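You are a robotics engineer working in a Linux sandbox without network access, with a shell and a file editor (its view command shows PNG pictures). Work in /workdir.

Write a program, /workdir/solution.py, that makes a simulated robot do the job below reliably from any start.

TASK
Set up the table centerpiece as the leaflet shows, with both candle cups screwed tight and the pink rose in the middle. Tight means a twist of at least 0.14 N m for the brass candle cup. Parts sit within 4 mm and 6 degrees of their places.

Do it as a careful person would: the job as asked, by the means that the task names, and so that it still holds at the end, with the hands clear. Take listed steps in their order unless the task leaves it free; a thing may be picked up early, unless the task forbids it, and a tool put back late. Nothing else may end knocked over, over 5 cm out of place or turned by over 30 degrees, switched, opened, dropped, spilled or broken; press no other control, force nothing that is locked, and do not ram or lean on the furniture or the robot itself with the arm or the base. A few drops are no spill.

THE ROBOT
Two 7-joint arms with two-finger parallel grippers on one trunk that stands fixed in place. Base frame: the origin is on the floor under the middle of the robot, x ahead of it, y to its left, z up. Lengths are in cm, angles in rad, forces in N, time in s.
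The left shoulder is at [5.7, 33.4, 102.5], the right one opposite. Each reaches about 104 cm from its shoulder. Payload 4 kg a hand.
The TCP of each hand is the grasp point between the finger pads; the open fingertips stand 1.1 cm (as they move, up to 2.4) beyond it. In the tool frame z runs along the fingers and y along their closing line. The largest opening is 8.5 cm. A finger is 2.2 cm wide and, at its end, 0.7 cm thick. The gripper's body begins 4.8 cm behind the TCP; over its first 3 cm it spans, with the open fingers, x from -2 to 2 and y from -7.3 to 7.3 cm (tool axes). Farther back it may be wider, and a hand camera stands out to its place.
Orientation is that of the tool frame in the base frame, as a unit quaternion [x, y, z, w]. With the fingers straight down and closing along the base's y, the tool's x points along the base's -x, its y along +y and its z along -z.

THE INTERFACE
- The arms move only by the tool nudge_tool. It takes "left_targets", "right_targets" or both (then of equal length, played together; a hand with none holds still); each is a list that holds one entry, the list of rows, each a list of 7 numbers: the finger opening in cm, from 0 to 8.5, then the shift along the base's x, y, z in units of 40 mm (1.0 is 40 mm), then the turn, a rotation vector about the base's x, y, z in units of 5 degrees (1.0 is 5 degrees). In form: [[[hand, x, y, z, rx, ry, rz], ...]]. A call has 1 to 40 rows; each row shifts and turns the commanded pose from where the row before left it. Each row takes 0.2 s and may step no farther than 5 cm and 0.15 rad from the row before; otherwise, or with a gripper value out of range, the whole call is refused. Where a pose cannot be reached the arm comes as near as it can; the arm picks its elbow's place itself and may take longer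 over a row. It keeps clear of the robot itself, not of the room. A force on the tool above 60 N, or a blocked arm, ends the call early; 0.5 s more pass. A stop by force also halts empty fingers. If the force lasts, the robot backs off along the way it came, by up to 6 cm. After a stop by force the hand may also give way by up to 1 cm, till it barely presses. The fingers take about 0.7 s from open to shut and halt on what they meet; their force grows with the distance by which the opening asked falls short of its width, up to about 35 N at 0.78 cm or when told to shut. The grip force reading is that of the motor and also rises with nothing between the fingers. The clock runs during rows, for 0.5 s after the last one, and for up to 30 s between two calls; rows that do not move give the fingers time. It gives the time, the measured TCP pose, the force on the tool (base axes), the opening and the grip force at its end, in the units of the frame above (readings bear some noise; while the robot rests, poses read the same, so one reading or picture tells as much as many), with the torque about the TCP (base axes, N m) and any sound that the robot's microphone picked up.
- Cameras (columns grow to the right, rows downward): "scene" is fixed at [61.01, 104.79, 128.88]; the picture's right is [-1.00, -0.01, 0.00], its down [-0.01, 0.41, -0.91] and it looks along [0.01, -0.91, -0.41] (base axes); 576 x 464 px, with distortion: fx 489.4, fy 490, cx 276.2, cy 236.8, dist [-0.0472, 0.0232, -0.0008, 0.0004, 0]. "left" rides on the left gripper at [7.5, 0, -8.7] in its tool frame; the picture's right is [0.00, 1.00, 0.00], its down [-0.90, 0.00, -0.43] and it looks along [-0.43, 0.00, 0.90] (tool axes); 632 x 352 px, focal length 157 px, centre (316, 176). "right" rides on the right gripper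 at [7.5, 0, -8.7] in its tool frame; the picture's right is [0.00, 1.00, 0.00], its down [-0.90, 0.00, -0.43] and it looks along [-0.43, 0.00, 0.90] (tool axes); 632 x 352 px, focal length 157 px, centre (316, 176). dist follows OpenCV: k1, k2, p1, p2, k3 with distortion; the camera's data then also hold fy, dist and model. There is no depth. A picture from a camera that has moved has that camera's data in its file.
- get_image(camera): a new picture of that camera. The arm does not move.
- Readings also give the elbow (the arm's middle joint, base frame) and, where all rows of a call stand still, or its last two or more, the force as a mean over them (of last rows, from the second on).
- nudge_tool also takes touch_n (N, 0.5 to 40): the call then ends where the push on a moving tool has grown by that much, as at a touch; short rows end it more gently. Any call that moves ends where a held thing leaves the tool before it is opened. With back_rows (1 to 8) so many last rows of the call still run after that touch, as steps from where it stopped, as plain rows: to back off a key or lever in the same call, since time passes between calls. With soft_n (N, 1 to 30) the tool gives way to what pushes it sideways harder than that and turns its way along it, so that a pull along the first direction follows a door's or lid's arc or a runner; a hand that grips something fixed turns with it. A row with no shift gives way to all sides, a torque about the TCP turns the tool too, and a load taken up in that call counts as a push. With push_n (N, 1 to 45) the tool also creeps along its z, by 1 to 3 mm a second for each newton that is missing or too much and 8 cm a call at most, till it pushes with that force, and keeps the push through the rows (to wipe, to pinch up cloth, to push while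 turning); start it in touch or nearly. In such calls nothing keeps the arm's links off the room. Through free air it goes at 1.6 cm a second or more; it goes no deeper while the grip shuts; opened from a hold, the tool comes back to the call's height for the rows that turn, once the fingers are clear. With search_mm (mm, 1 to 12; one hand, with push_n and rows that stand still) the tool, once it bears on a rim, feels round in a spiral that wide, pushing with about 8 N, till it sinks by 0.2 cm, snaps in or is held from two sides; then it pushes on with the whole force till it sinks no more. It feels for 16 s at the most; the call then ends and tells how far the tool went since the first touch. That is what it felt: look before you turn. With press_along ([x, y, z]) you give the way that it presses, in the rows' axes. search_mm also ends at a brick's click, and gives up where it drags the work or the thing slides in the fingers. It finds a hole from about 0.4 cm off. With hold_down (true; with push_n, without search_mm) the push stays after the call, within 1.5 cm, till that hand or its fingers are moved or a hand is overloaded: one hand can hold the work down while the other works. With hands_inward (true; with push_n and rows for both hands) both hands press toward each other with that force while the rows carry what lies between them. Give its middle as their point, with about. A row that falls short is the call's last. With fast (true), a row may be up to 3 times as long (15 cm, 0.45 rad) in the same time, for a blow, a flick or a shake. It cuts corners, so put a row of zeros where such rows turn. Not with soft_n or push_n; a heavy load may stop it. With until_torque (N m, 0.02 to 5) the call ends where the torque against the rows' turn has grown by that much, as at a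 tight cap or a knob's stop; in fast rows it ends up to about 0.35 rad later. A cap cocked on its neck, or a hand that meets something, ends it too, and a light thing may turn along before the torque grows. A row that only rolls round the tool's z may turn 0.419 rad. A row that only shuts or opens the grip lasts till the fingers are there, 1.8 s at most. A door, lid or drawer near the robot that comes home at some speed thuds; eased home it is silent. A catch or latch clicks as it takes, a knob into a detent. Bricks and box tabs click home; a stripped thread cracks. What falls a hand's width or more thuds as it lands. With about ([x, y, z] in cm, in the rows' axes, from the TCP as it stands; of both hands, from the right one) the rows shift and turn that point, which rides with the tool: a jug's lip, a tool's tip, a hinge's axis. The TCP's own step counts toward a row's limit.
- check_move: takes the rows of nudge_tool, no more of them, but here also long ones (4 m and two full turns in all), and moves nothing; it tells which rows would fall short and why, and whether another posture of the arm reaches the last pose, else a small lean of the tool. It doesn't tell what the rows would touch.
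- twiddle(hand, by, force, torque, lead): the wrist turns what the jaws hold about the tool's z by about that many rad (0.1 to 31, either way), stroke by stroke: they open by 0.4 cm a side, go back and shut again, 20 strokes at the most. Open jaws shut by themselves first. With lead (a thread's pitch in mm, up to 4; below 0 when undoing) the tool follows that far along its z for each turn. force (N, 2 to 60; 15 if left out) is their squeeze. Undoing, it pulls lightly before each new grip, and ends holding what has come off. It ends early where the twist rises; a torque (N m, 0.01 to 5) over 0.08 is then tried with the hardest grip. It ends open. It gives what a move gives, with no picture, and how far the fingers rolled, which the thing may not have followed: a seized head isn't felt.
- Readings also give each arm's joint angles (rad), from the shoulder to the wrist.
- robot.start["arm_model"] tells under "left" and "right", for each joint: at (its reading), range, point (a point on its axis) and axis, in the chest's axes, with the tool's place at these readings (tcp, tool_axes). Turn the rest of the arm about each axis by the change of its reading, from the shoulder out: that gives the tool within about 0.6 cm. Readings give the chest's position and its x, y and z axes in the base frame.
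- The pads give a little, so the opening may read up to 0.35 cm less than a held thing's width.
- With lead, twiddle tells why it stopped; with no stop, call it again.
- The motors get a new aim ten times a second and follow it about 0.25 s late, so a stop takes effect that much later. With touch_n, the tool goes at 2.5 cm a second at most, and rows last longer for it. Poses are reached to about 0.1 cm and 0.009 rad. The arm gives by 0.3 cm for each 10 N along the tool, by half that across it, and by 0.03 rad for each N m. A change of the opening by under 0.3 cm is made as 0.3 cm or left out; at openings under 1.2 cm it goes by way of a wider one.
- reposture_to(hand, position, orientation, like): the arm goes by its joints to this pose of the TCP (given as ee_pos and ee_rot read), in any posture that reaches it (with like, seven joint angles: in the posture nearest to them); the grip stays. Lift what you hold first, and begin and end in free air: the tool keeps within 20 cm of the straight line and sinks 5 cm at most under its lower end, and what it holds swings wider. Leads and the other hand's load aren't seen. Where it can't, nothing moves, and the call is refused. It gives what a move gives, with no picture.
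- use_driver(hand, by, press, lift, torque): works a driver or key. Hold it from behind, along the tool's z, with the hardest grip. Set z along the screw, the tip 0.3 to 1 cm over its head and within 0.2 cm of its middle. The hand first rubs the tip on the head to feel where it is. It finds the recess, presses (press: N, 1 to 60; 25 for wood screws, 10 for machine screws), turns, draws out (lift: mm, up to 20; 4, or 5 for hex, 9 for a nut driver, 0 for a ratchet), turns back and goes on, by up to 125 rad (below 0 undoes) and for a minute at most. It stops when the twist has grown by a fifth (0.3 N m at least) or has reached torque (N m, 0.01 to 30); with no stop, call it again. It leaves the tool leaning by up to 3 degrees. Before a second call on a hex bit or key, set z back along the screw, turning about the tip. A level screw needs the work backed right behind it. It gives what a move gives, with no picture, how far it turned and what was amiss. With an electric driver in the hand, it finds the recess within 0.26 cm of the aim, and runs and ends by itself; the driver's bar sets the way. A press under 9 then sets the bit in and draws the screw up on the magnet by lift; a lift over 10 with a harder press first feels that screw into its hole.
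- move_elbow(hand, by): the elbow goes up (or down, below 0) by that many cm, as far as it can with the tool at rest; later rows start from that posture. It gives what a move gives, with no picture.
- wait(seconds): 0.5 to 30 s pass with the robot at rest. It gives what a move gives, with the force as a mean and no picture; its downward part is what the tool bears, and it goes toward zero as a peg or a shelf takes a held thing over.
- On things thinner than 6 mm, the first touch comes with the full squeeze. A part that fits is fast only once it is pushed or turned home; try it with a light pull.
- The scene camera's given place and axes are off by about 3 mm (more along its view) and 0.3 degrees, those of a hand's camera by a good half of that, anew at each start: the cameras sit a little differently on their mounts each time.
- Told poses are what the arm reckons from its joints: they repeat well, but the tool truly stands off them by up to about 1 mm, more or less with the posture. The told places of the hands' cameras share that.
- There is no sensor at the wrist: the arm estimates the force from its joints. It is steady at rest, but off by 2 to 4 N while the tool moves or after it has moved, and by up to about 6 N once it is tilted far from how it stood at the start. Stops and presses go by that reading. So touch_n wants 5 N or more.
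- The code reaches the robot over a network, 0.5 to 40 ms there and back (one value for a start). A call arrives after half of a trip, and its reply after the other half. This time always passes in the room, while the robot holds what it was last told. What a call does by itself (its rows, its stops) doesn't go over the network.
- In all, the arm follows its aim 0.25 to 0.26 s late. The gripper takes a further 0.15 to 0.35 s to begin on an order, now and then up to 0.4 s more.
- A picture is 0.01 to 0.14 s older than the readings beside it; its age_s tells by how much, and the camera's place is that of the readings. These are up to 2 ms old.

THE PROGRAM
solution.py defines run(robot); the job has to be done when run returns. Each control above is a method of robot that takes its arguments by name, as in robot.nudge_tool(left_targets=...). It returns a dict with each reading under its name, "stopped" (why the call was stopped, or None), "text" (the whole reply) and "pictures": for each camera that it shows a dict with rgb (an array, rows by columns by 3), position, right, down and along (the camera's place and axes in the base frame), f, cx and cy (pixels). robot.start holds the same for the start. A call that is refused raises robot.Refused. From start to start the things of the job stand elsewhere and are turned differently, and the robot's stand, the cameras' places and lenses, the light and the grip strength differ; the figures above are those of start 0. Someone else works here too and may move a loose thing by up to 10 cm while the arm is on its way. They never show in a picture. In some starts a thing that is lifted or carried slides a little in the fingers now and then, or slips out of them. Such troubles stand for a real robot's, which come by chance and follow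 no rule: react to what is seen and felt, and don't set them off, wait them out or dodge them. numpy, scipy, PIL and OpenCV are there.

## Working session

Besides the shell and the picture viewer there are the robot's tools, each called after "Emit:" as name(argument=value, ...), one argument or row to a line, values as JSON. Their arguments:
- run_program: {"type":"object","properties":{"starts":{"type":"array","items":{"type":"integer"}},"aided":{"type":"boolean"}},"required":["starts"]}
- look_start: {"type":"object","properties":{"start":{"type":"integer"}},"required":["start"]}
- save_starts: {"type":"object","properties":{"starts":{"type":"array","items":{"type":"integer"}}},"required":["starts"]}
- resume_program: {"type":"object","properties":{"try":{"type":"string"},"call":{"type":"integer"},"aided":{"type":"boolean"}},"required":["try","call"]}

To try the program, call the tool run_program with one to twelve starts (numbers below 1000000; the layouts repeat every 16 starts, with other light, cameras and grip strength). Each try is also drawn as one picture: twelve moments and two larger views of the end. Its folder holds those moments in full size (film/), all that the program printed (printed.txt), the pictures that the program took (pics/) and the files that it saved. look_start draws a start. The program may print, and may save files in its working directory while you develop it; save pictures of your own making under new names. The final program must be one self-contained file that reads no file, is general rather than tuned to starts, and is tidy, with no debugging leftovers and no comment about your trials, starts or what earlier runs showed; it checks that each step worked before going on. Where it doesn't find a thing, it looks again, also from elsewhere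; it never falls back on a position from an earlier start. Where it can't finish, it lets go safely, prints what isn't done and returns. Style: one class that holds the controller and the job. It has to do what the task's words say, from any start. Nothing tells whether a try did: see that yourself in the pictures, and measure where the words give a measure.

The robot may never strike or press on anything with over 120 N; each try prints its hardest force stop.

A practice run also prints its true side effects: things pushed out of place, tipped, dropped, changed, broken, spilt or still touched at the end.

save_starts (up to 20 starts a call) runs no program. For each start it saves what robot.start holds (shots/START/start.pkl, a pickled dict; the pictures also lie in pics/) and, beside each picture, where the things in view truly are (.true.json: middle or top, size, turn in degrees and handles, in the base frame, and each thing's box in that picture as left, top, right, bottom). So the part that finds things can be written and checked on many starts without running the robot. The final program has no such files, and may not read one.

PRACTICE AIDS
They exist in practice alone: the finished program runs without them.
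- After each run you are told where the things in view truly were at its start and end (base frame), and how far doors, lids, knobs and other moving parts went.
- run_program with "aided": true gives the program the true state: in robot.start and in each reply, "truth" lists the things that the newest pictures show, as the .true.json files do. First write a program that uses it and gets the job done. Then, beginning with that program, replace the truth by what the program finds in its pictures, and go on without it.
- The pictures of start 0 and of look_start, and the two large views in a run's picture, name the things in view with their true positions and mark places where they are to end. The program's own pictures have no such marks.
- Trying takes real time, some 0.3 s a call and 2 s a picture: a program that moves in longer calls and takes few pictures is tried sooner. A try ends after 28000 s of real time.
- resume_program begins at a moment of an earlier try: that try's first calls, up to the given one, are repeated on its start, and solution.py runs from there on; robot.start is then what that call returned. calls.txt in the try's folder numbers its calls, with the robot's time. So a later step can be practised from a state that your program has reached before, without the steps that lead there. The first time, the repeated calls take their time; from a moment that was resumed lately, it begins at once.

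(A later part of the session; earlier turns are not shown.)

```bash
cd /workdir; ls; wc -l src/*; cat mk.sh; cat src/a_geometry.py
```

```text
__pycache__
data
dev
mk.sh
pics
runs
shots
solution.py
src
start0
tr.py
v
  250 src/a_geometry.py
  468 src/b_vision.py
  949 src/c_job.py
 1667 total
cd /workdir; if [ "$1" = final ]; then cat src/*.py > solution.py; else cat src/*.py dev/trace.py > solution.py; fi; python -m py_compile solution.py && echo ok
"""Sets up the table centerpiece in the leaflet's order: cups, tubes, candles, roses.

Lengths are in cm. A pose is a 4 x 4 matrix, and most helpers take whole stacks of them.
"""
import itertools
from contextlib import suppress
from copy import copy
from types import SimpleNamespace as Record

import cv2
import numpy as np
from scipy import ndimage
from scipy.spatial.transform import Rotation

X, Y, Z = 0, 1, 2
HANDS = ("left", "right")
OTHER = {"left": "right", "right": "left"}

# ---------------------------------------------------------------- poses


def turn(axis, angle):
    """The rotation about a coordinate axis."""
    angle = np.asarray(angle, float)
    pose = np.tile(np.eye(4), angle.shape + (1, 1))
    i, j = (axis + 1) % 3, (axis + 2) % 3
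    pose[..., i, i] = pose[..., j, j] = np.cos(angle)
    pose[..., j, i] = np.sin(angle)
    pose[..., i, j] = -np.sin(angle)
    return pose


def shift(x=0.0, y=0.0, z=0.0):
    offset = np.stack(np.broadcast_arrays(x, y, z), -1)
    pose = np.tile(np.eye(4), offset.shape[:-1] + (1, 1))
    pose[..., :3, 3] = offset
    return pose


def spin(vector):
    """The rotation that a rotation vector stands for."""
    pose = np.tile(np.eye(4), vector.shape[:-1] + (1, 1))
    pose[..., :3, :3] = Rotation.from_rotvec(vector.reshape(-1, 3)).as_matrix().reshape(vector.shape + (3,))
    return pose


def place(pose, points):
    """Points given in the frame of a pose, in the frame that holds the pose."""
    return points @ pose[..., :3, :3].swapaxes(-1, -2) + pose[..., None, :3, 3]


def local(pose, points):
    return (points - pose[:3, 3]) @ pose[:3, :3]


def length(vectors):
    return np.linalg.norm(vectors, axis=-1)


def unit(vectors):
    return vectors / np.maximum(length(vectors), 1e-9)[..., None]


def wrap(angle):
    return (angle + np.pi) % (2 * np.pi) - np.pi


def difference(start, end):
    """The shift and the rotation vector from one pose to another, in base axes."""
    change = end[..., :3, :3] @ start[..., :3, :3].swapaxes(-1, -2)
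    vector = Rotation.from_matrix(change.reshape(-1, 3, 3)).as_rotvec().reshape(change.shape[:-1])
    return end[..., :3, 3] - start[..., :3, 3], vector


def between(start, end, stride=2.0, sweep=0.08):
    """Evenly spaced poses after start, up to end, along a new third last axis."""
    step, vector = difference(start, end)
    count = int(max(length(step).max() / stride, length(vector).max() / sweep)) + 1
    share = np.arange(1, count + 1)[:, None] / count
    poses = spin(vector[..., None, :] * share) @ start[..., None, :, :]
    poses[..., :3, 3] = start[..., None, :3, 3] + step[..., None, :] * share
    return poses


def through(keys, stride=2.0, sweep=0.08):
    """Evenly spaced poses along the straight lines through key poses."""
    keys = np.broadcast_arrays(*keys)
    legs = [between(a, b, stride, sweep) for a, b in zip(keys, keys[1:])]
    return np.concatenate([keys[0][..., None, :, :]] + legs, -3)


def aim(azimuth, lean):
    """A tool that leans from straight down toward an azimuth, with its camera on top."""
    return turn(Z, azimuth) @ turn(Y, np.pi - lean) @ turn(Z, np.pi)


def along(foot, axis):
    """A pose at foot whose z is the given axis."""
    axis = unit(np.asarray(axis, float))
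    return shift(*foot) @ turn(Z, np.arctan2(axis[Y], axis[X])) @ turn(Y, np.arccos(np.clip(axis[Z], -1, 1)))


# ---------------------------------------------------------------- the robot's arms

SHOULDER = {"left": np.array([6.0, 33.0, 102.5]), "right": np.array([6.0, -33.0, 102.5])}
UPPER_ARM, FOREARM, HAND_LENGTH = 42.08, 31.43, 30.95
LINKS = ((0, 0), (0, 0), (1.18, 0), (0, UPPER_ARM), (-1.28, 0), (0, FOREARM), (0, 0))
SIDE = {"left": 1, "right": -1}
JOINT_SIGN = {"left": np.array([-1, 1, 1, 1, 1, 1, 1]), "right": np.array([1, 1, -1, 1, -1, 1, -1])}
JOINT_LOW = np.array([-3.054, -2.199, -3.054, 0.035, -3.054, -2.042, -3.054])
JOINT_HIGH = np.array([3.054, 2.199, 3.054, 2.53, 3.054, 2.042, 3.054])
LINK_RADIUS = 5.3
REACH = 72.3


def forward(hand, joints):
    """The frames of the seven joints and of the TCP."""
    angles = joints * JOINT_SIGN[hand]
    frame, frames = shift(*SHOULDER[hand]), []
    for i, (aside, link) in enumerate(LINKS):
        frame = frame @ shift(y=aside * SIDE[hand], z=link) @ turn(Y if i % 2 else Z, angles[..., i])
        frames.append(frame)
    return frames + [frame @ shift(z=HAND_LENGTH) @ turn(Z, np.pi)]


def inverse(hand, pose, swivel, flip):
    """Rough joint angles for a pose; swivel swings the elbow outward from on top, flip (+-1) bends the wrist."""
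    reach = wrist_offset(hand, pose)
    bend = np.arccos(np.clip((length(reach) ** 2 - UPPER_ARM ** 2 - FOREARM ** 2) / (2 * UPPER_ARM * FOREARM), -1, 1))
    heading = np.arctan2(reach[..., Y], reach[..., X])
    upper = (turn(Z, heading) @ turn(Y, np.arccos(unit(reach)[..., Z])) @ turn(Z, -swivel * SIDE[hand])
             @ turn(Y, -np.arctan2(FOREARM * np.sin(bend), UPPER_ARM + FOREARM * np.cos(bend))))
    wrist = (upper @ turn(Y, bend)).swapaxes(-1, -2)[..., :3, :3] @ (pose @ turn(Z, np.pi))[..., :3, :3]

    def euler(m, sign):
        return (np.arctan2(sign * m[..., Y, Z], sign * m[..., X, Z]), sign * np.arccos(np.clip(m[..., Z, Z], -1, 1)),
                np.arctan2(sign * m[..., Z, Y], -sign * m[..., Z, X]))

    ahead = np.where(upper[..., X, Z] * np.cos(heading) + upper[..., Y, Z] * np.sin(heading) < 0, -1, 1)
    return np.stack(np.broadcast_arrays(*euler(upper, ahead), bend, *euler(wrist, flip)), -1) * JOINT_SIGN[hand]


def follow(hand, joints, path):
    """The joint angles along a path, for an arm that always moves its joints least."""
    track = []
    for k in range(path.shape[-3]):
        for _ in range(2):
            frames = forward(hand, joints)
            axes = np.stack([f[..., :3, Y if i % 2 else Z] for i, f in enumerate(frames[:7])], -2)
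            arms = np.stack([frames[7][..., :3, 3] - f[..., :3, 3] for f in frames[:7]], -2)
            rates = np.concatenate([np.cross(axes, arms) / 100, axes], -1) * JOINT_SIGN[hand][:, None]
            step, vector = difference(frames[7], path[..., k, :, :])
            error = np.concatenate([step / 100, vector], -1)[..., None]
            change = rates @ np.linalg.solve(rates.swapaxes(-1, -2) @ rates + 1e-5 * np.eye(6), error)
            joints = joints + np.clip(change[..., 0], -0.3, 0.3)
        track.append(joints)
    return np.stack(track, -2)


def joint_room(joints):
    """How far the joints are from their limits, the least of them."""
    return np.minimum(joints - JOINT_LOW, JOINT_HIGH - joints).min(-1)


def fingertip(opening):
    """How far the fingertips stand beyond the TCP."""
    return np.sqrt(5.75 ** 2 - (opening / 2 - 0.57) ** 2) - 3.3


def hand_balls(opening):
    """Balls (x, y, z, radius) that cover a hand, in its tool frame."""
    gap, tip, wide = opening / 2, fingertip(opening), opening / 8.5
    finger = [(x, gap + 0.4, tip - back, 0.45) for x in (-0.68, 0.68) for back in (0.42, 1.3, 2.2, 3.1)]
    finger += [(0, gap + 1.2, tip - 4.3, 1.35), (0, gap + 1.9, tip - 5.5, 1.4),
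               (0, 3.4 + 2.3 * wide, -4.8 - 1.9 * wide, 1.45), (0, 4.2 + 0.8 * wide, -6.4 - 2.2 * wide, 1.5),
               (0, 1 + gap / 2, tip / 2 - 6.7, 1.8)]
    body = [(0, 0, -10, 3.9), (0, 0, -13, 3.9), (7.6, 0, -9.4, 2.1), (5.5, 0, -12.5, 1.8), (-4.6, 0, -9.8, 2.4),
            (-4.6, 0, -11.5, 2.4), (6, 2, -18.5, 3), (6, -2, -18.5, 3)]
    body += [(x, y, -7.4, 1.5) for x in (-2.1, 2.1) for y in (-0.9, 0.9)]
    body += [(0, 0, z, 4.7) for z in (-17.5, -21.5, -26)]
    return np.array(finger + [(x, -y, z, r) for x, y, z, r in finger] + body)


def carried(pose, balls):
    """Balls that ride on a pose."""
    centres = place(pose, balls[:, :3])
    return np.concatenate([centres, np.broadcast_to(balls[:, 3:], centres.shape[:-1] + (1,))], -1)


def link_balls(frames):
    """Balls that cover an arm from the middle of its upper arm to its wrist."""
    upper = np.array([(0, 0, z, LINK_RADIUS) for z in np.linspace(UPPER_ARM / 2, UPPER_ARM, 4)])
    lower = np.array([(0, 0, z, LINK_RADIUS) for z in np.linspace(FOREARM / 5, FOREARM, 5)])
    return np.concatenate([carried(frames[2], upper), carried(frames[4], lower)], -2)


def arm_balls(hand, joints, balls):
    frames = forward(hand, joints)
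    return np.concatenate([carried(frames[7], balls), link_balls(frames)], -2)


def wrist_offset(hand, pose):
    return pose[..., :3, 3] - HAND_LENGTH * pose[..., :3, Z] - SHOULDER[hand]


def raised(hand, pose, level):
    """A pose lifted to a level, and drawn toward the shoulder as far as the arm's reach demands."""
    if level < pose[Z, 3] + 0.1:
        return pose
    pose = shift(z=level - pose[Z, 3]) @ pose
    offset = wrist_offset(hand, pose)
    excess = max(length(offset[:2]) - np.sqrt(max(REACH ** 2 - offset[Z] ** 2, 0)) + 0.5, 0)
    return shift(*-excess * unit(offset[:2])) @ pose


# ---------------------------------------------------------------- solids


def block(pose, half):
    return Record(pose=pose, half=np.array(half, float))


def drum(pose, radius, low, high):
    return Record(pose=pose @ shift(z=(low + high) / 2), half=np.array([radius, (high - low) / 2]))


def distance(solid, points):
    """From points to the surface of a block or drum, below zero inside it."""
    offsets = np.abs(local(solid.pose, points))
    if len(solid.half) == 2:
        offsets = np.stack([np.hypot(offsets[..., X], offsets[..., Y]), offsets[..., Z]], -1)
    offsets = offsets - solid.half
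    return length(np.maximum(offsets, 0)) + np.minimum(offsets.max(-1), 0)


def clearance(balls, solids):
    """The least gap between each set of balls and the solids."""
    gaps = np.full(balls.shape[:-1], 99.0)
    for solid in solids:
        near = length(balls[..., :3] - solid.pose[:3, 3]) < length(solid.half) + 10
        gaps[near] = np.minimum(gaps[near], distance(solid, balls[near][:, :3]) - balls[near][:, 3])
    return gaps.min(-1)


def arm_solids(hand, joints):
    """Solids that cover a whole arm."""
    frames = forward(hand, joints)
    return [drum(frames[2], LINK_RADIUS, -5, UPPER_ARM + 5), drum(frames[4], LINK_RADIUS, -5, FOREARM + 5),
            drum(frames[7], 4.8, -HAND_LENGTH - 5, -6), block(frames[7] @ shift(1.5, 0, -14), (8.5, 4.5, 7.5)),
            block(frames[7] @ shift(z=-4), (2, 7.3, 6.4))]
```

```bash
cd /workdir; cat src/b_vision.py | head -520
```

```text
# ---------------------------------------------------------------- pictures

TABLE = 74.0


def pose_of(state, hand):
    pose = shift(*state[hand + "_ee_pos"])
    pose[:3, :3] = Rotation.from_quat(state[hand + "_ee_rot"]).as_matrix()
    return pose


def balance(rgb, usable):
    """The picture scaled so that the pale grey of the table top reads (1, 1, 1)."""
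    pixels = rgb[::3, ::3][usable[::3, ::3]] + 1
    pixels = pixels[pixels[:, 1] >= np.percentile(pixels[:, 1], 40)]
    chroma = np.log(pixels[:, ::2] / pixels[:, 1:2])
    middle = np.zeros(2)
    for radius in (0.25, 0.15, 0.08):
        spread = length(chroma - middle)
        grey = spread <= max(radius, np.percentile(spread, 3))
        middle = np.median(chroma[grey], 0)
    return rgb / np.median(pixels[grey], 0).astype(np.float32)


def make_view(camera, picture, robot_balls, correction):
    """A pinhole picture with its camera's told pose and a mask of what the robot doesn't hide."""
    lens = np.array([[picture["f"], 0, picture["cx"] - 0.5],
                     [0, picture.get("fy", picture["f"]), picture["cy"] - 0.5], [0, 0, 1]])
    rgb = np.asarray(picture["rgb"], np.float32)
    height, width = rgb.shape[:2]
    if picture.get("dist") is not None:
        maps = cv2.initUndistortRectifyMap(lens, np.asarray(picture["dist"], float), None, lens,
                                           (width, height), cv2.CV_32FC1)
        rgb = cv2.remap(rgb, *maps, cv2.INTER_CUBIC, borderMode=cv2.BORDER_REPLICATE).clip(0, 255)
    told = shift(*picture["position"])
    told[:3, :3] = Rotation.from_matrix(np.stack([picture[k] for k in ("right", "down", "along")], 1)).as_matrix()
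    told = told @ correction
    balls = robot_balls[length(robot_balls[:, :3] - told[:3, 3]) > robot_balls[:, 3] + 0.5]
    view = Record(camera=camera, told=told, pose=told, lens=lens, size=(width, height), balls=balls, maps={})
    free = ~behind_robot(view, told[:3, 3] + 90 * unit(pixel_rays(view)))
    view.free = cv2.resize(free.astype(np.uint8), view.size, interpolation=cv2.INTER_NEAREST) > 0
    view.colour = balance(rgb, view.free)
    return view


def pixel_rays(view):
    """The rays of unit depth through every fourth pixel, in base axes."""
    rows, columns = np.mgrid[1.5:view.size[1]:4, 1.5:view.size[0]:4]
    return np.stack([columns, rows, np.ones_like(rows)], -1) @ np.linalg.inv(view.lens).T @ view.pose[:3, :3].T


def behind_robot(view, points):
    rays, centres = points - view.pose[:3, 3], view.balls[:, :3] - view.pose[:3, 3]
    nearest = unit(rays) @ centres.T
    aside = length(centres) ** 2 - nearest ** 2
    return ((nearest > 0) & (nearest < length(rays)[..., None]) & (aside < (view.balls[:, 3] + 0.1) ** 2)).any(-1)


def project(view, points):
    rays = local(view.pose, points) @ view.lens.T
    return rays[..., :2] / np.maximum(rays[..., 2:], 0.1)


def sample(image, pixels):
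    pixels = pixels.astype(np.float32)
    return cv2.remap(image, pixels[..., 0], pixels[..., 1], cv2.INTER_LINEAR, borderMode=cv2.BORDER_REPLICATE)


# Each colour's hue and how far it may be off (degrees), and the least strength at which it counts in full.
COLOURS = {"brass": (-73, 13, 0.7), "glass": (-158, 26, 0.13), "wax": (6, 17, 0.7), "stem": (-115, 40, 0.22),
           "pink": (27, 22, 0.35), "wood": (-47, 30, 0.3)}


def ramp(value, low, high):
    return np.clip((value - low) / (high - low), 0, 1)


def likeness(colour, name):
    """How much balanced pixels look like a named colour, from 0 to 1."""
    if name == "dark":
        return -np.log(colour.max(-1) + 0.1)
    logs = np.log(colour + 0.04)
    red, blue = logs[..., 0] - logs[..., 1], logs[..., 2] - logs[..., 1]
    if name == "grey":
        return ramp(np.hypot(red, blue), 0.25, 0.1)
    hue, spread, strength = COLOURS[name]
    off = np.abs(wrap(np.arctan2(blue, red) - np.radians(hue))) / np.radians(spread)
    return ramp(off, 1, 0.6) * ramp(np.hypot(red, blue), strength / 2, strength)


def evidence(view, name):
    """A map of where a picture shows a colour, or the fine grey pattern of white petals."""
    if name not in view.maps:
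        smooth, square = cv2.GaussianBlur(view.colour, (0, 0), 0.6), np.ones((3, 3))
        if name == "petals":
            spread = cv2.morphologyEx(np.log(smooth[..., 1] + 0.1), cv2.MORPH_GRADIENT, square)
            found = np.maximum(ramp(spread, 0.06, 0.2), ramp(smooth[..., 1], 0.7, 0.5)) * ramp(smooth[..., 1], 0.2, 0.4)
            found = np.maximum(found * likeness(smooth, "grey"), likeness(smooth, "pink"))
        else:
            found = likeness(smooth, name)
        if name == "stem":
            # From afar a stem is a thin dark line that has lost most of its green.
            logs, disc = np.log(smooth + 0.04), cv2.getStructuringElement(cv2.MORPH_ELLIPSE, (7, 7))
            darker = cv2.morphologyEx(logs[..., 0], cv2.MORPH_BLACKHAT, disc)
            greener = cv2.morphologyEx(cv2.blur(logs[..., 0] - logs[..., 1], (2, 2)), cv2.MORPH_BLACKHAT, disc)
            found = np.maximum(found, ramp(darker, 0.12, 0.3) * (0.45 + 0.55 * ramp(greener, 0.012, 0.04)))
        view.maps[name] = found.astype(np.float32)
    return view.maps[name]


# ---------------------------------------------------------------- searching the space over the table

CELL = 0.5
ROOM = np.array([[18.0, -42.0, TABLE - 3.75], [116.0, 68.0, TABLE + 20.0]])


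def sight_depth(view, blocks):
    """How far each pixel sees before the robot or one of some blocks is in the way."""
    rays = pixel_rays(view)
    depth = np.full(rays.shape[:2], 500.0)
    for solid in blocks:
        ways, start = rays @ solid.pose[:3, :3] + 1e-9, local(solid.pose, view.pose[:3, 3])
        ends = np.stack([(-solid.half - start) / ways, (solid.half - start) / ways])
        enter, leave = ends.min(0).max(-1), ends.max(0).min(-1)
        depth = np.where((0 < enter) & (enter < leave), np.minimum(depth, enter), depth)
    return cv2.resize(depth, view.size, interpolation=cv2.INTER_NEAREST) * view.free


def vote(views, name, blocks=(), room=ROOM):
    """For each cell of the room, the share of the pictures that see it and show a colour there."""
    nx, ny, nz = ((room[1] - room[0]) / CELL).astype(int) + 1
    total, count = np.zeros((2, nz, ny, nx), np.float32)
    for view in views:
        found = cv2.dilate(evidence(view, name), np.ones((3, 3))) if name == "stem" else evidence(view, name)
        image = np.dstack([found, sight_depth(view, blocks)]).astype(np.float32)
        matrix = view.lens @ (np.linalg.inv(view.pose) @ shift(*room[0]))[:3] * [CELL, CELL, CELL, 1]
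        depths = np.add.outer(np.arange(ny) * matrix[2, 1], np.arange(nx) * matrix[2, 0]).astype(np.float32)
        for k in range(nz):
            plane = np.stack([matrix[:, 0], matrix[:, 1], matrix[:, 2] * k + matrix[:, 3]], 1)
            layer = cv2.warpPerspective(image, plane, (nx, ny), flags=cv2.INTER_NEAREST | cv2.WARP_INVERSE_MAP)
            depth = depths + np.float32(plane[2, 2])
            seen = (depth > 3) & (depth < layer[..., 1])
            total[k] += layer[..., 0] * seen
            count[k] += seen
    return Record(origin=room[0], share=(total / (count + 1.5)).T)


def share_at(votes, points):
    cells = np.moveaxis((points - votes.origin) / CELL, -1, 0)
    return ndimage.map_coordinates(votes.share, cells, order=1, mode="grid-constant")


def best_places(votes, inside, outside, count):
    """Poses on the table at which the inside points of a template have votes and the outside points none."""
    margin = 60
    share = np.pad(np.moveaxis(votes.share, Z, 0), ((0, 0), (margin, margin), (margin, margin)), "edge")
    nx, ny = votes.share.shape[:2]
    yaws = np.radians(np.arange(-90, 270, 3))
    scores = np.zeros((len(yaws), nx, ny), np.float32)
    for score, yaw in zip(scores, yaws):
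        for points, sign in ((inside, 1), (outside, -1)):
            cells = np.round((place(turn(Z, yaw), points) + [0, 0, TABLE - votes.origin[Z]]) / CELL).astype(int)
            for i, j, k in cells + [margin, margin, 0]:
                score += share[k, i:i + nx, j:j + ny] * (sign / len(points))
    found = []
    for _ in range(count):
        k, i, j = np.unravel_index(scores.argmax(), scores.shape)
        found.append((shift(*votes.origin[:2] + CELL * np.array([i, j]), TABLE) @ turn(Z, yaws[k]), scores[k, i, j]))
        scores[:, max(i - 30, 0):i + 30, max(j - 30, 0):j + 30] = -1
    return found


def fill(votes, solid, margin, share=0.0):
    reach = length(solid.half) + margin
    low = np.maximum((solid.pose[:3, 3] - reach - votes.origin) / CELL, 0).astype(int)
    high = np.maximum((solid.pose[:3, 3] + reach - votes.origin) / CELL + 2, 0).astype(int)
    part = votes.share[low[X]:high[X], low[Y]:high[Y], low[Z]:high[Z]]
    centres = votes.origin + CELL * (np.moveaxis(np.indices(part.shape), 0, -1) + low)
    part[distance(solid, centres) < margin] = share


def best_rod(votes, size, girth, lying):
    """The middle, the direction and the mean share of the straight piece with the most votes."""
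    cells = np.argwhere(votes.share > max(0.15, 0.4 * votes.share.max()))
    if not len(cells):
        return None, None, 0.0
    seeds = votes.origin + CELL * cells[np.argsort(-votes.share[tuple(cells.T)])[:3000]]
    seeds = seeds[::len(seeds) // 600 + 1]
    axes = [np.array([0.0, 0.0, 1.0])]
    if lying:
        axes += [aim(*np.radians([heading, lean]))[:3, Z] for heading in range(0, 180, 6) for lean in range(55, 126, 7)]
    axes = np.array(axes)

    def score(middles, directions):
        steps = np.linspace(-size / 2, size / 2, 11)[:, None]
        points = middles[:, None, None] + directions[None, :, None] * steps
        if girth:
            points = (points[..., ::5, None, :] + ring(girth, 0, 8)).reshape(points.shape[:2] + (-1, 3))
        return share_at(votes, points).mean(-1)

    scores = score(seeds, axes)
    scores[seeds[:, Z] > TABLE + 7, 1:] = 0
    seed, axis = np.unravel_index(scores.argmax(), scores.shape)
    near = np.array(list(itertools.product((-0.5, -0.25, 0, 0.25, 0.5), repeat=3)))
    middles = (seeds[seed] + near + np.arange(-3, 3.1, 0.5)[:, None, None] * axes[axis]).reshape(-1, 3)
    directions = unit(axes[axis] + 0.12 * near[::3]) if axis else axes[:1]
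    scores = score(middles, directions)
    middle, direction = np.unravel_index(scores.argmax(), scores.shape)
    return middles[middle], directions[direction], scores.max()


# ---------------------------------------------------------------- the things and their shapes


def ring(radius, height, count=20):
    angles = np.arange(count) * 2 * np.pi / count
    return np.stack([radius * np.cos(angles), radius * np.sin(angles), np.full(count, height)], -1)


def lathe(*profile):
    return np.concatenate([ring(radius, height) for radius, height in profile])


def grid(xs, ys, zs):
    return np.array(list(itertools.product(xs, ys, zs)), float)


BOARD = 3.6
BOARDS = {"base": (19.0, 4.25), "rack": (14.0, 3.5)}
HOLES, STUDS = (-7.0, 0.0, 7.0), (-15.5, 15.5)
LEAFLET_SHEET = shift(0, -9.6, 0) @ turn(X, np.radians(-27))

# Convex pieces whose outlines show in a picture, each with its colour.
OUTLINES = {
    "base": [("wood", grid((-19, 19), (-4.25, 4.25), (0, BOARD)))]
    + [("dark", ring(1.2, BOARD) + [x, 0, 0]) for x in HOLES],
    "rack": [("wood", grid((-14, 14), (-3.5, 3.5), (0, BOARD)))],
    "cup": [("brass", lathe((1.1, 0), (1.1, 1.2))), ("brass", lathe((2.5, 1.2), (2.5, 1.4))),
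            ("brass", lathe((1.5, 1.4), (1.5, 3.7))), ("dark", ring(1.17, 3.7))],
    "tube": [("glass", lathe((1.05, 0), (1.05, 8.8)))],
    "candle": [("wax", lathe((1.04, 0.05), (0.98, 6), (0.9, 10), (0.79, 13.6), (0.18, 15.05)))],
    "rose": [("stem", lathe((0.25, 0.08), (0.25, 14.4))),
             ("petals", lathe((0.6, 14.7), (1.5, 15.25), (1.93, 15.95), (1.98, 16.65), (1.2, 17.45)))],
}

# For each kind of part: how many there are, its colour, the stretch of its axis that shows that colour,
# and the drums (radius, from, to) that cover it.
PARTS = {
    "cup": Record(count=2, colour="brass", shows=(1.0, 3.0), drums=((1.5, 0, 3.7), (2.5, 1.1, 1.35))),
    "tube": Record(count=3, colour="glass", shows=(0.5, 8.5), drums=((1.1, 0, 8.8),)),
    "candle": Record(count=2, colour="wax", shows=(2.5, 14.5), drums=((1.05, 0, 15.3),)),
    "rose": Record(count=3, colour="stem", shows=(1.0, 14.5), drums=((0.3, 0, 14.6), (2.1, 14.6, 17.6))),
}
ROSE_HEAD, HEAD_RADIUS = 16.1, 1.97
# How each kind of part can rest on the table: how far it is tipped (degrees), and the height of its foot.
RESTS = {"cup": ((0, 0), (48, 0.85), (114, 2.85)), "tube": ((0, 0), (90, 1.05)), "candle": ((0, 0), (90, 1.05)),
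         "rose": ((83.5, 0.3),)}


def middle_of(part):
    return part.pose @ shift(z=np.mean(PARTS[part.kind].shows))


def solids_of(thing):
    if thing.kind in PARTS:
        return [drum(thing.pose, *size) for size in PARTS[thing.kind].drums]
    if thing.kind == "leaflet":
        return [block(thing.pose @ LEAFLET_SHEET @ shift(0, 0.2, 15), (21.8, 1.0, 15.5)),
                block(thing.pose @ shift(0, 6, 10), (21.8, 4.5, 10)), block(thing.pose @ shift(z=1), (21.8, 9.6, 1))]
    return [block(thing.pose @ shift(z=BOARD / 2), (*BOARDS[thing.kind], BOARD / 2))]


def find_furnishings(views):
    """The base, the two racks and the leaflet, roughly, each with a score."""
    votes, found = vote(views, "wood"), []
    for kind, count in (("base", 1), ("rack", 2)):
        long, wide = BOARDS[kind]
        inside = grid(np.linspace(0.8 - long, long - 0.8, 8), (0.8 - wide, wide - 0.8), [BOARD - 0.3])
        outside = np.concatenate([grid(np.linspace(-long, long, 6), (-wide - 1.2, wide + 1.2), [BOARD + 0.3]),
                                  grid((-long - 1.2, long + 1.2), (-2, 0, 2), [BOARD + 0.3])])
        for pose, score in best_places(votes, inside, outside, count):
            found.append(Record(kind=kind, pose=pose, score=score))
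            fill(votes, solids_of(found[-1])[0], 0.5)
    # The drawings of the wooden base on the leaflet, each from one end to the other, across and up the sheet.
    drawings = [((-19, 19.9), (-11.3, 18.8)), ((-9.3, 19.1), (-1.3, 18)), ((0.6, 19.1), (8.5, 18)),
                ((-8.5, 5.7), (3.3, 4)), ((6.3, 8), (18.8, 8)), ((6.3, 5.8), (18.8, 5.8))]
    printed = np.concatenate([np.linspace((a[0], 0, a[1]), (b[0], 0, b[1]), 4) for a, b in drawings])
    blank = np.concatenate([printed[:12] - [0, 0, 2.8], printed[12:16] - [0, 0, 2.6], printed[16:20] + [0, 0, 2.5]])
    pose, score = best_places(votes, place(LEAFLET_SHEET, printed), place(LEAFLET_SHEET, blank), 1)[0]
    return found + [Record(kind="leaflet", pose=pose, score=score)]


def find_table(views, boards):
    """The table top as a block, from the corner that it turns toward the robot."""
    votes = vote(views, "grey", boards, np.array([[10.0, -45.0, TABLE], [80.0, 45.0, TABLE]]))
    for board in boards:
        fill(votes, board, 0.5, 0.8)
    inside, outside = (grid(np.arange(2, 29, 2), side * np.array([0.4, 0.9, 1.5]), [0]) for side in (1, -1))
    corner, _ = best_places(votes, *(np.vstack([edge, edge[:, [Y, X, Z]]]) for edge in (inside, outside)), 1)[0]
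    return block(corner @ shift(59.5, 59.5, -2.5), (60, 60, 2.5))


def seen_share(views, name, points):
    """The mean evidence for a colour at some points, over the pictures that show them."""
    total, count = 0.0, 0
    for view in views:
        pixels = project(view, points)
        shown = in_picture(view, pixels) & ~behind_robot(view, points)
        total += sample(evidence(view, name), pixels[None])[0] @ shown
        count += shown.sum()
    return total / (count + 1)


def in_picture(view, pixels, margin=2):
    return ((pixels > margin) & (pixels < np.array(view.size) - 1 - margin)).all(-1)


def head_points(pose):
    return place(pose, np.concatenate([ring(1.3, ROSE_HEAD + 0.5, 8), ring(0.9, ROSE_HEAD - 0.5, 6)]))


def end_shade(views, pose):
    """How dark the foot of a tube looks; its closed end is darker than its mouth."""
    return seen_share(views, "dark", place(pose, lathe((0.9, 0.15), (0.5, 0.4), (0.9, 0.6))))


def find_parts(views, kind, count, solids):
    """The likeliest places of parts of one kind outside the given solids, roughly, each with a score."""
    part, found = PARTS[kind], []
    votes = vote(views, part.colour, [solid for solid in solids if len(solid.half) == 3])
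    for solid in solids:
        fill(votes, solid, 0.3)
    for _ in range(count):
        middle, axis, score = best_rod(votes, np.ptp(part.shows), 1.5 * (kind == "cup"), kind != "cup")
        if middle is None:
            break
        poses = [along(middle - way * np.mean(part.shows), way) for way in (axis, -axis)]
        if kind == "rose":
            heads = [seen_share(views, "petals", head_points(pose)) + 0.1 * np.tanh(10 * pose[Z, Z]) for pose in poses]
            poses = [poses[np.argmax(heads)]]
        found.append(Record(kind=kind, pose=poses[0], score=score))
        fill(votes, drum(poses[0], part.drums[0][0], -2.5, part.drums[-1][2] + 1), 2.1)
    return found


# ---------------------------------------------------------------- fitting outlines to edges


def contour(view, thing):
    """Points on a thing's outline in a picture, with their outward normals and their pieces' colours."""
    hulls = []
    for colour, corners in OUTLINES[thing.kind]:
        corners = place(thing.pose, corners)
        facing = colour != "dark" or unit(view.pose[:3, 3] - corners[0]) @ thing.pose[:3, Z] > 0.6
        if facing and local(view.pose, corners)[:, Z].min() > 1.5:
            corners = corners[cv2.convexHull(project(view, corners).astype(np.float32), returnPoints=False)[:, 0]]
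            corners = np.concatenate([corners, corners[:1]])
            pixels = project(view, corners)
            sides = np.diff(pixels, axis=0)
            hulls.append((colour, corners, pixels, unit(sides[:, ::-1] * [1, -1])))
    for colour, corners, pixels, normals in hulls:
        run = np.concatenate([[0], np.cumsum(length(np.diff(corners, axis=0)))])
        count = int(np.clip(length(np.diff(pixels, axis=0)).sum() / 2, 8, 120))
        spots = (np.arange(count) + 0.5) * run[-1] / count
        points = np.stack([np.interp(spots, run, column) for column in corners.T], -1)
        outer = np.ones(count, bool)
        for other_colour, _, other_pixels, other_normals in hulls:
            if other_colour == colour and other_pixels is not pixels:
                outer &= ((project(view, points)[:, None] - other_pixels[:-1]) * other_normals).sum(-1).max(-1) > 0.7
        yield colour, points[outer], normals[np.searchsorted(run, spots) - 1][outer]


def edges(view, thing, solids, reach):
    """For each visible outline point: the point, its normal, the pixels from it to the edge, and a weight."""
    found = [np.zeros((0, 7))]
    for colour, points, normals in contour(view, thing):
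        pixels = project(view, points)
        shown = in_picture(view, pixels, 4) & ~behind_robot(view, points)
        sight = points[:, None] + unit(view.pose[:3, 3] - points)[:, None] * np.geomspace(0.5, 16, 12)[:, None]
        for solid in solids:
            if length(solid.pose[:3, 3] - thing.pose[:3, 3]) < length(solid.half) + 30:
                shown &= distance(solid, sight).min(-1) > 0
        if not shown.any():
            continue
        points, normals, pixels = points[shown], normals[shown], pixels[shown]
        steps = np.arange(-reach - 3, reach + 3.1, 0.5)
        line = pixels[:, None] + normals[:, None] * steps[:, None]
        colours, like = sample(view.colour, line), sample(evidence(view, colour), line)
        change = length(colours[:, 7:-5] - colours[:, 5:-7])
        gate = np.maximum(like[:, 2:-10], like[:, 4:-8]) - np.minimum(like[:, 9:-3], like[:, 12:])
        if colour == "stem":
            change *= colours[:, 7:-5, 0] > colours[:, 5:-7, 0]
        if colour == "glass":
            # Seen along its axis, glass shows no tint, so that any edge has to do.
            steep = np.abs(unit(view.pose[:3, 3] - points) @ thing.pose[:3, Z])
            gate = np.maximum(gate, 0.5 * ramp(steep, 0.75, 0.9)[:, None])
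        steps = steps[6:-6]
        peak = (change * ramp(gate, 0.1, 0.6) / (1 + (steps / reach) ** 2)).argmax(-1)[:, None]
        top = np.take_along_axis(change, peak, 1)
        around = np.maximum(change - 0.5 * top, 0) * (np.abs(steps - steps[peak]) < 1.6) + 1e-9 * (steps == steps[peak])
        weights = ramp(np.take_along_axis(gate, peak, 1), 0.1, 0.5) * ramp(top, 0.02, 0.08)
        lit = (colours.max((1, 2)) > 0.42) | (weights[:, 0] > 0.2)
        found.append(np.column_stack([points, normals, around @ steps / around.sum(-1), weights])[lit])
    return np.concatenate(found)


def nudged(pose, change):
    return pose @ shift(*change[:3]) @ spin(change[3:])


def refine(things, views, solids, slacks, reaches=(5, 3, 2, 2), mounts=None):
    """Moves things till their outlines lie on the pictures' edges, and notes how much of each outline does.

    A slack is (frame, six spreads): how far that thing may shift along and turn about that frame's axes.
    With mounts (camera: six spreads) the cameras' places are corrected too, and the corrections returned.
    """
    cameras = list(mounts or {})
    spreads = np.concatenate([spread for _, spread in slacks] + [mounts[camera] for camera in cameras])
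    changes = np.zeros((len(things) + len(cameras), 6))
    for view in views:
        if view.camera in cameras:
            changes[len(things) + cameras.index(view.camera)] = np.concatenate(
                difference(np.eye(4), np.linalg.inv(view.told) @ view.pose))
    holds = [np.linalg.inv(frame) @ thing.pose for thing, (frame, _) in zip(things, slacks)]
    for reach in reaches:
        normal, pull = np.diag(1 / spreads ** 2), -changes.ravel() / spreads ** 2
        for i, thing in enumerate(things):
            others = [solid for owner, solid in solids if owner is not thing]
            thing.matched = thing.shown = 0.0
            for view in views:
                found = edges(view, thing, others, reach)
                points, offsets = found[:, :3], found[:, 5]
                rays = local(view.pose, points)
                across = found[:, 3:5] * np.diag(view.lens)[:2] / rays[:, 2:]
                slope = np.column_stack([across, -(across * rays[:, :2]).sum(-1) / rays[:, Z]]) @ view.pose[:3, :3].T
                movers = [(i, nudged(slacks[i][0], changes[i]), 1)]
                if view.camera in cameras:
                    movers.append((len(things) + cameras.index(view.camera), view.pose, -1))
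                rates = np.zeros((len(points), len(changes), 6))
                for k, frame, sign in movers:
                    rates[:, k] = sign * np.hstack([slope @ frame[:3, :3],
                                                    np.cross(points - frame[:3, 3], slope) @ frame[:3, :3]])
                rates = rates.reshape(len(points), changes.size)
                weights = 0.5 * found[:, 6] / (1 + (offsets / (0.4 * reach)) ** 2) ** 2
                normal += rates.T @ (weights[:, None] * rates)
                pull += rates.T @ (weights * offsets)
                thing.matched += found[:, 6] @ (np.abs(offsets) < 1.2)
                thing.shown += len(points)
        changes += np.linalg.solve(normal, pull).reshape(-1, 6)
        for thing, (frame, _), hold, change in zip(things, slacks, holds, changes):
            thing.pose = nudged(frame, change) @ hold
            thing.support = thing.matched / max(thing.shown, 1)
        corrections = {camera: nudged(np.eye(4), change) for camera, change in zip(cameras, changes[len(things):])}
        for view in views:
            if view.camera in corrections:
                view.pose = view.told @ corrections[view.camera]
    return corrections


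def refine_from(thing, starts, views, solids, slack):
    """Refines a thing from each of several poses, and keeps the result that lies on the most edges."""
    results = []
    for thing.pose in starts:
        refine([thing], views, solids, [slack], (6, 4, 3, 2))
        results.append((thing.matched, thing.support, thing.pose))
    thing.matched, thing.support, thing.pose = max(results, key=lambda result: result[0])
```

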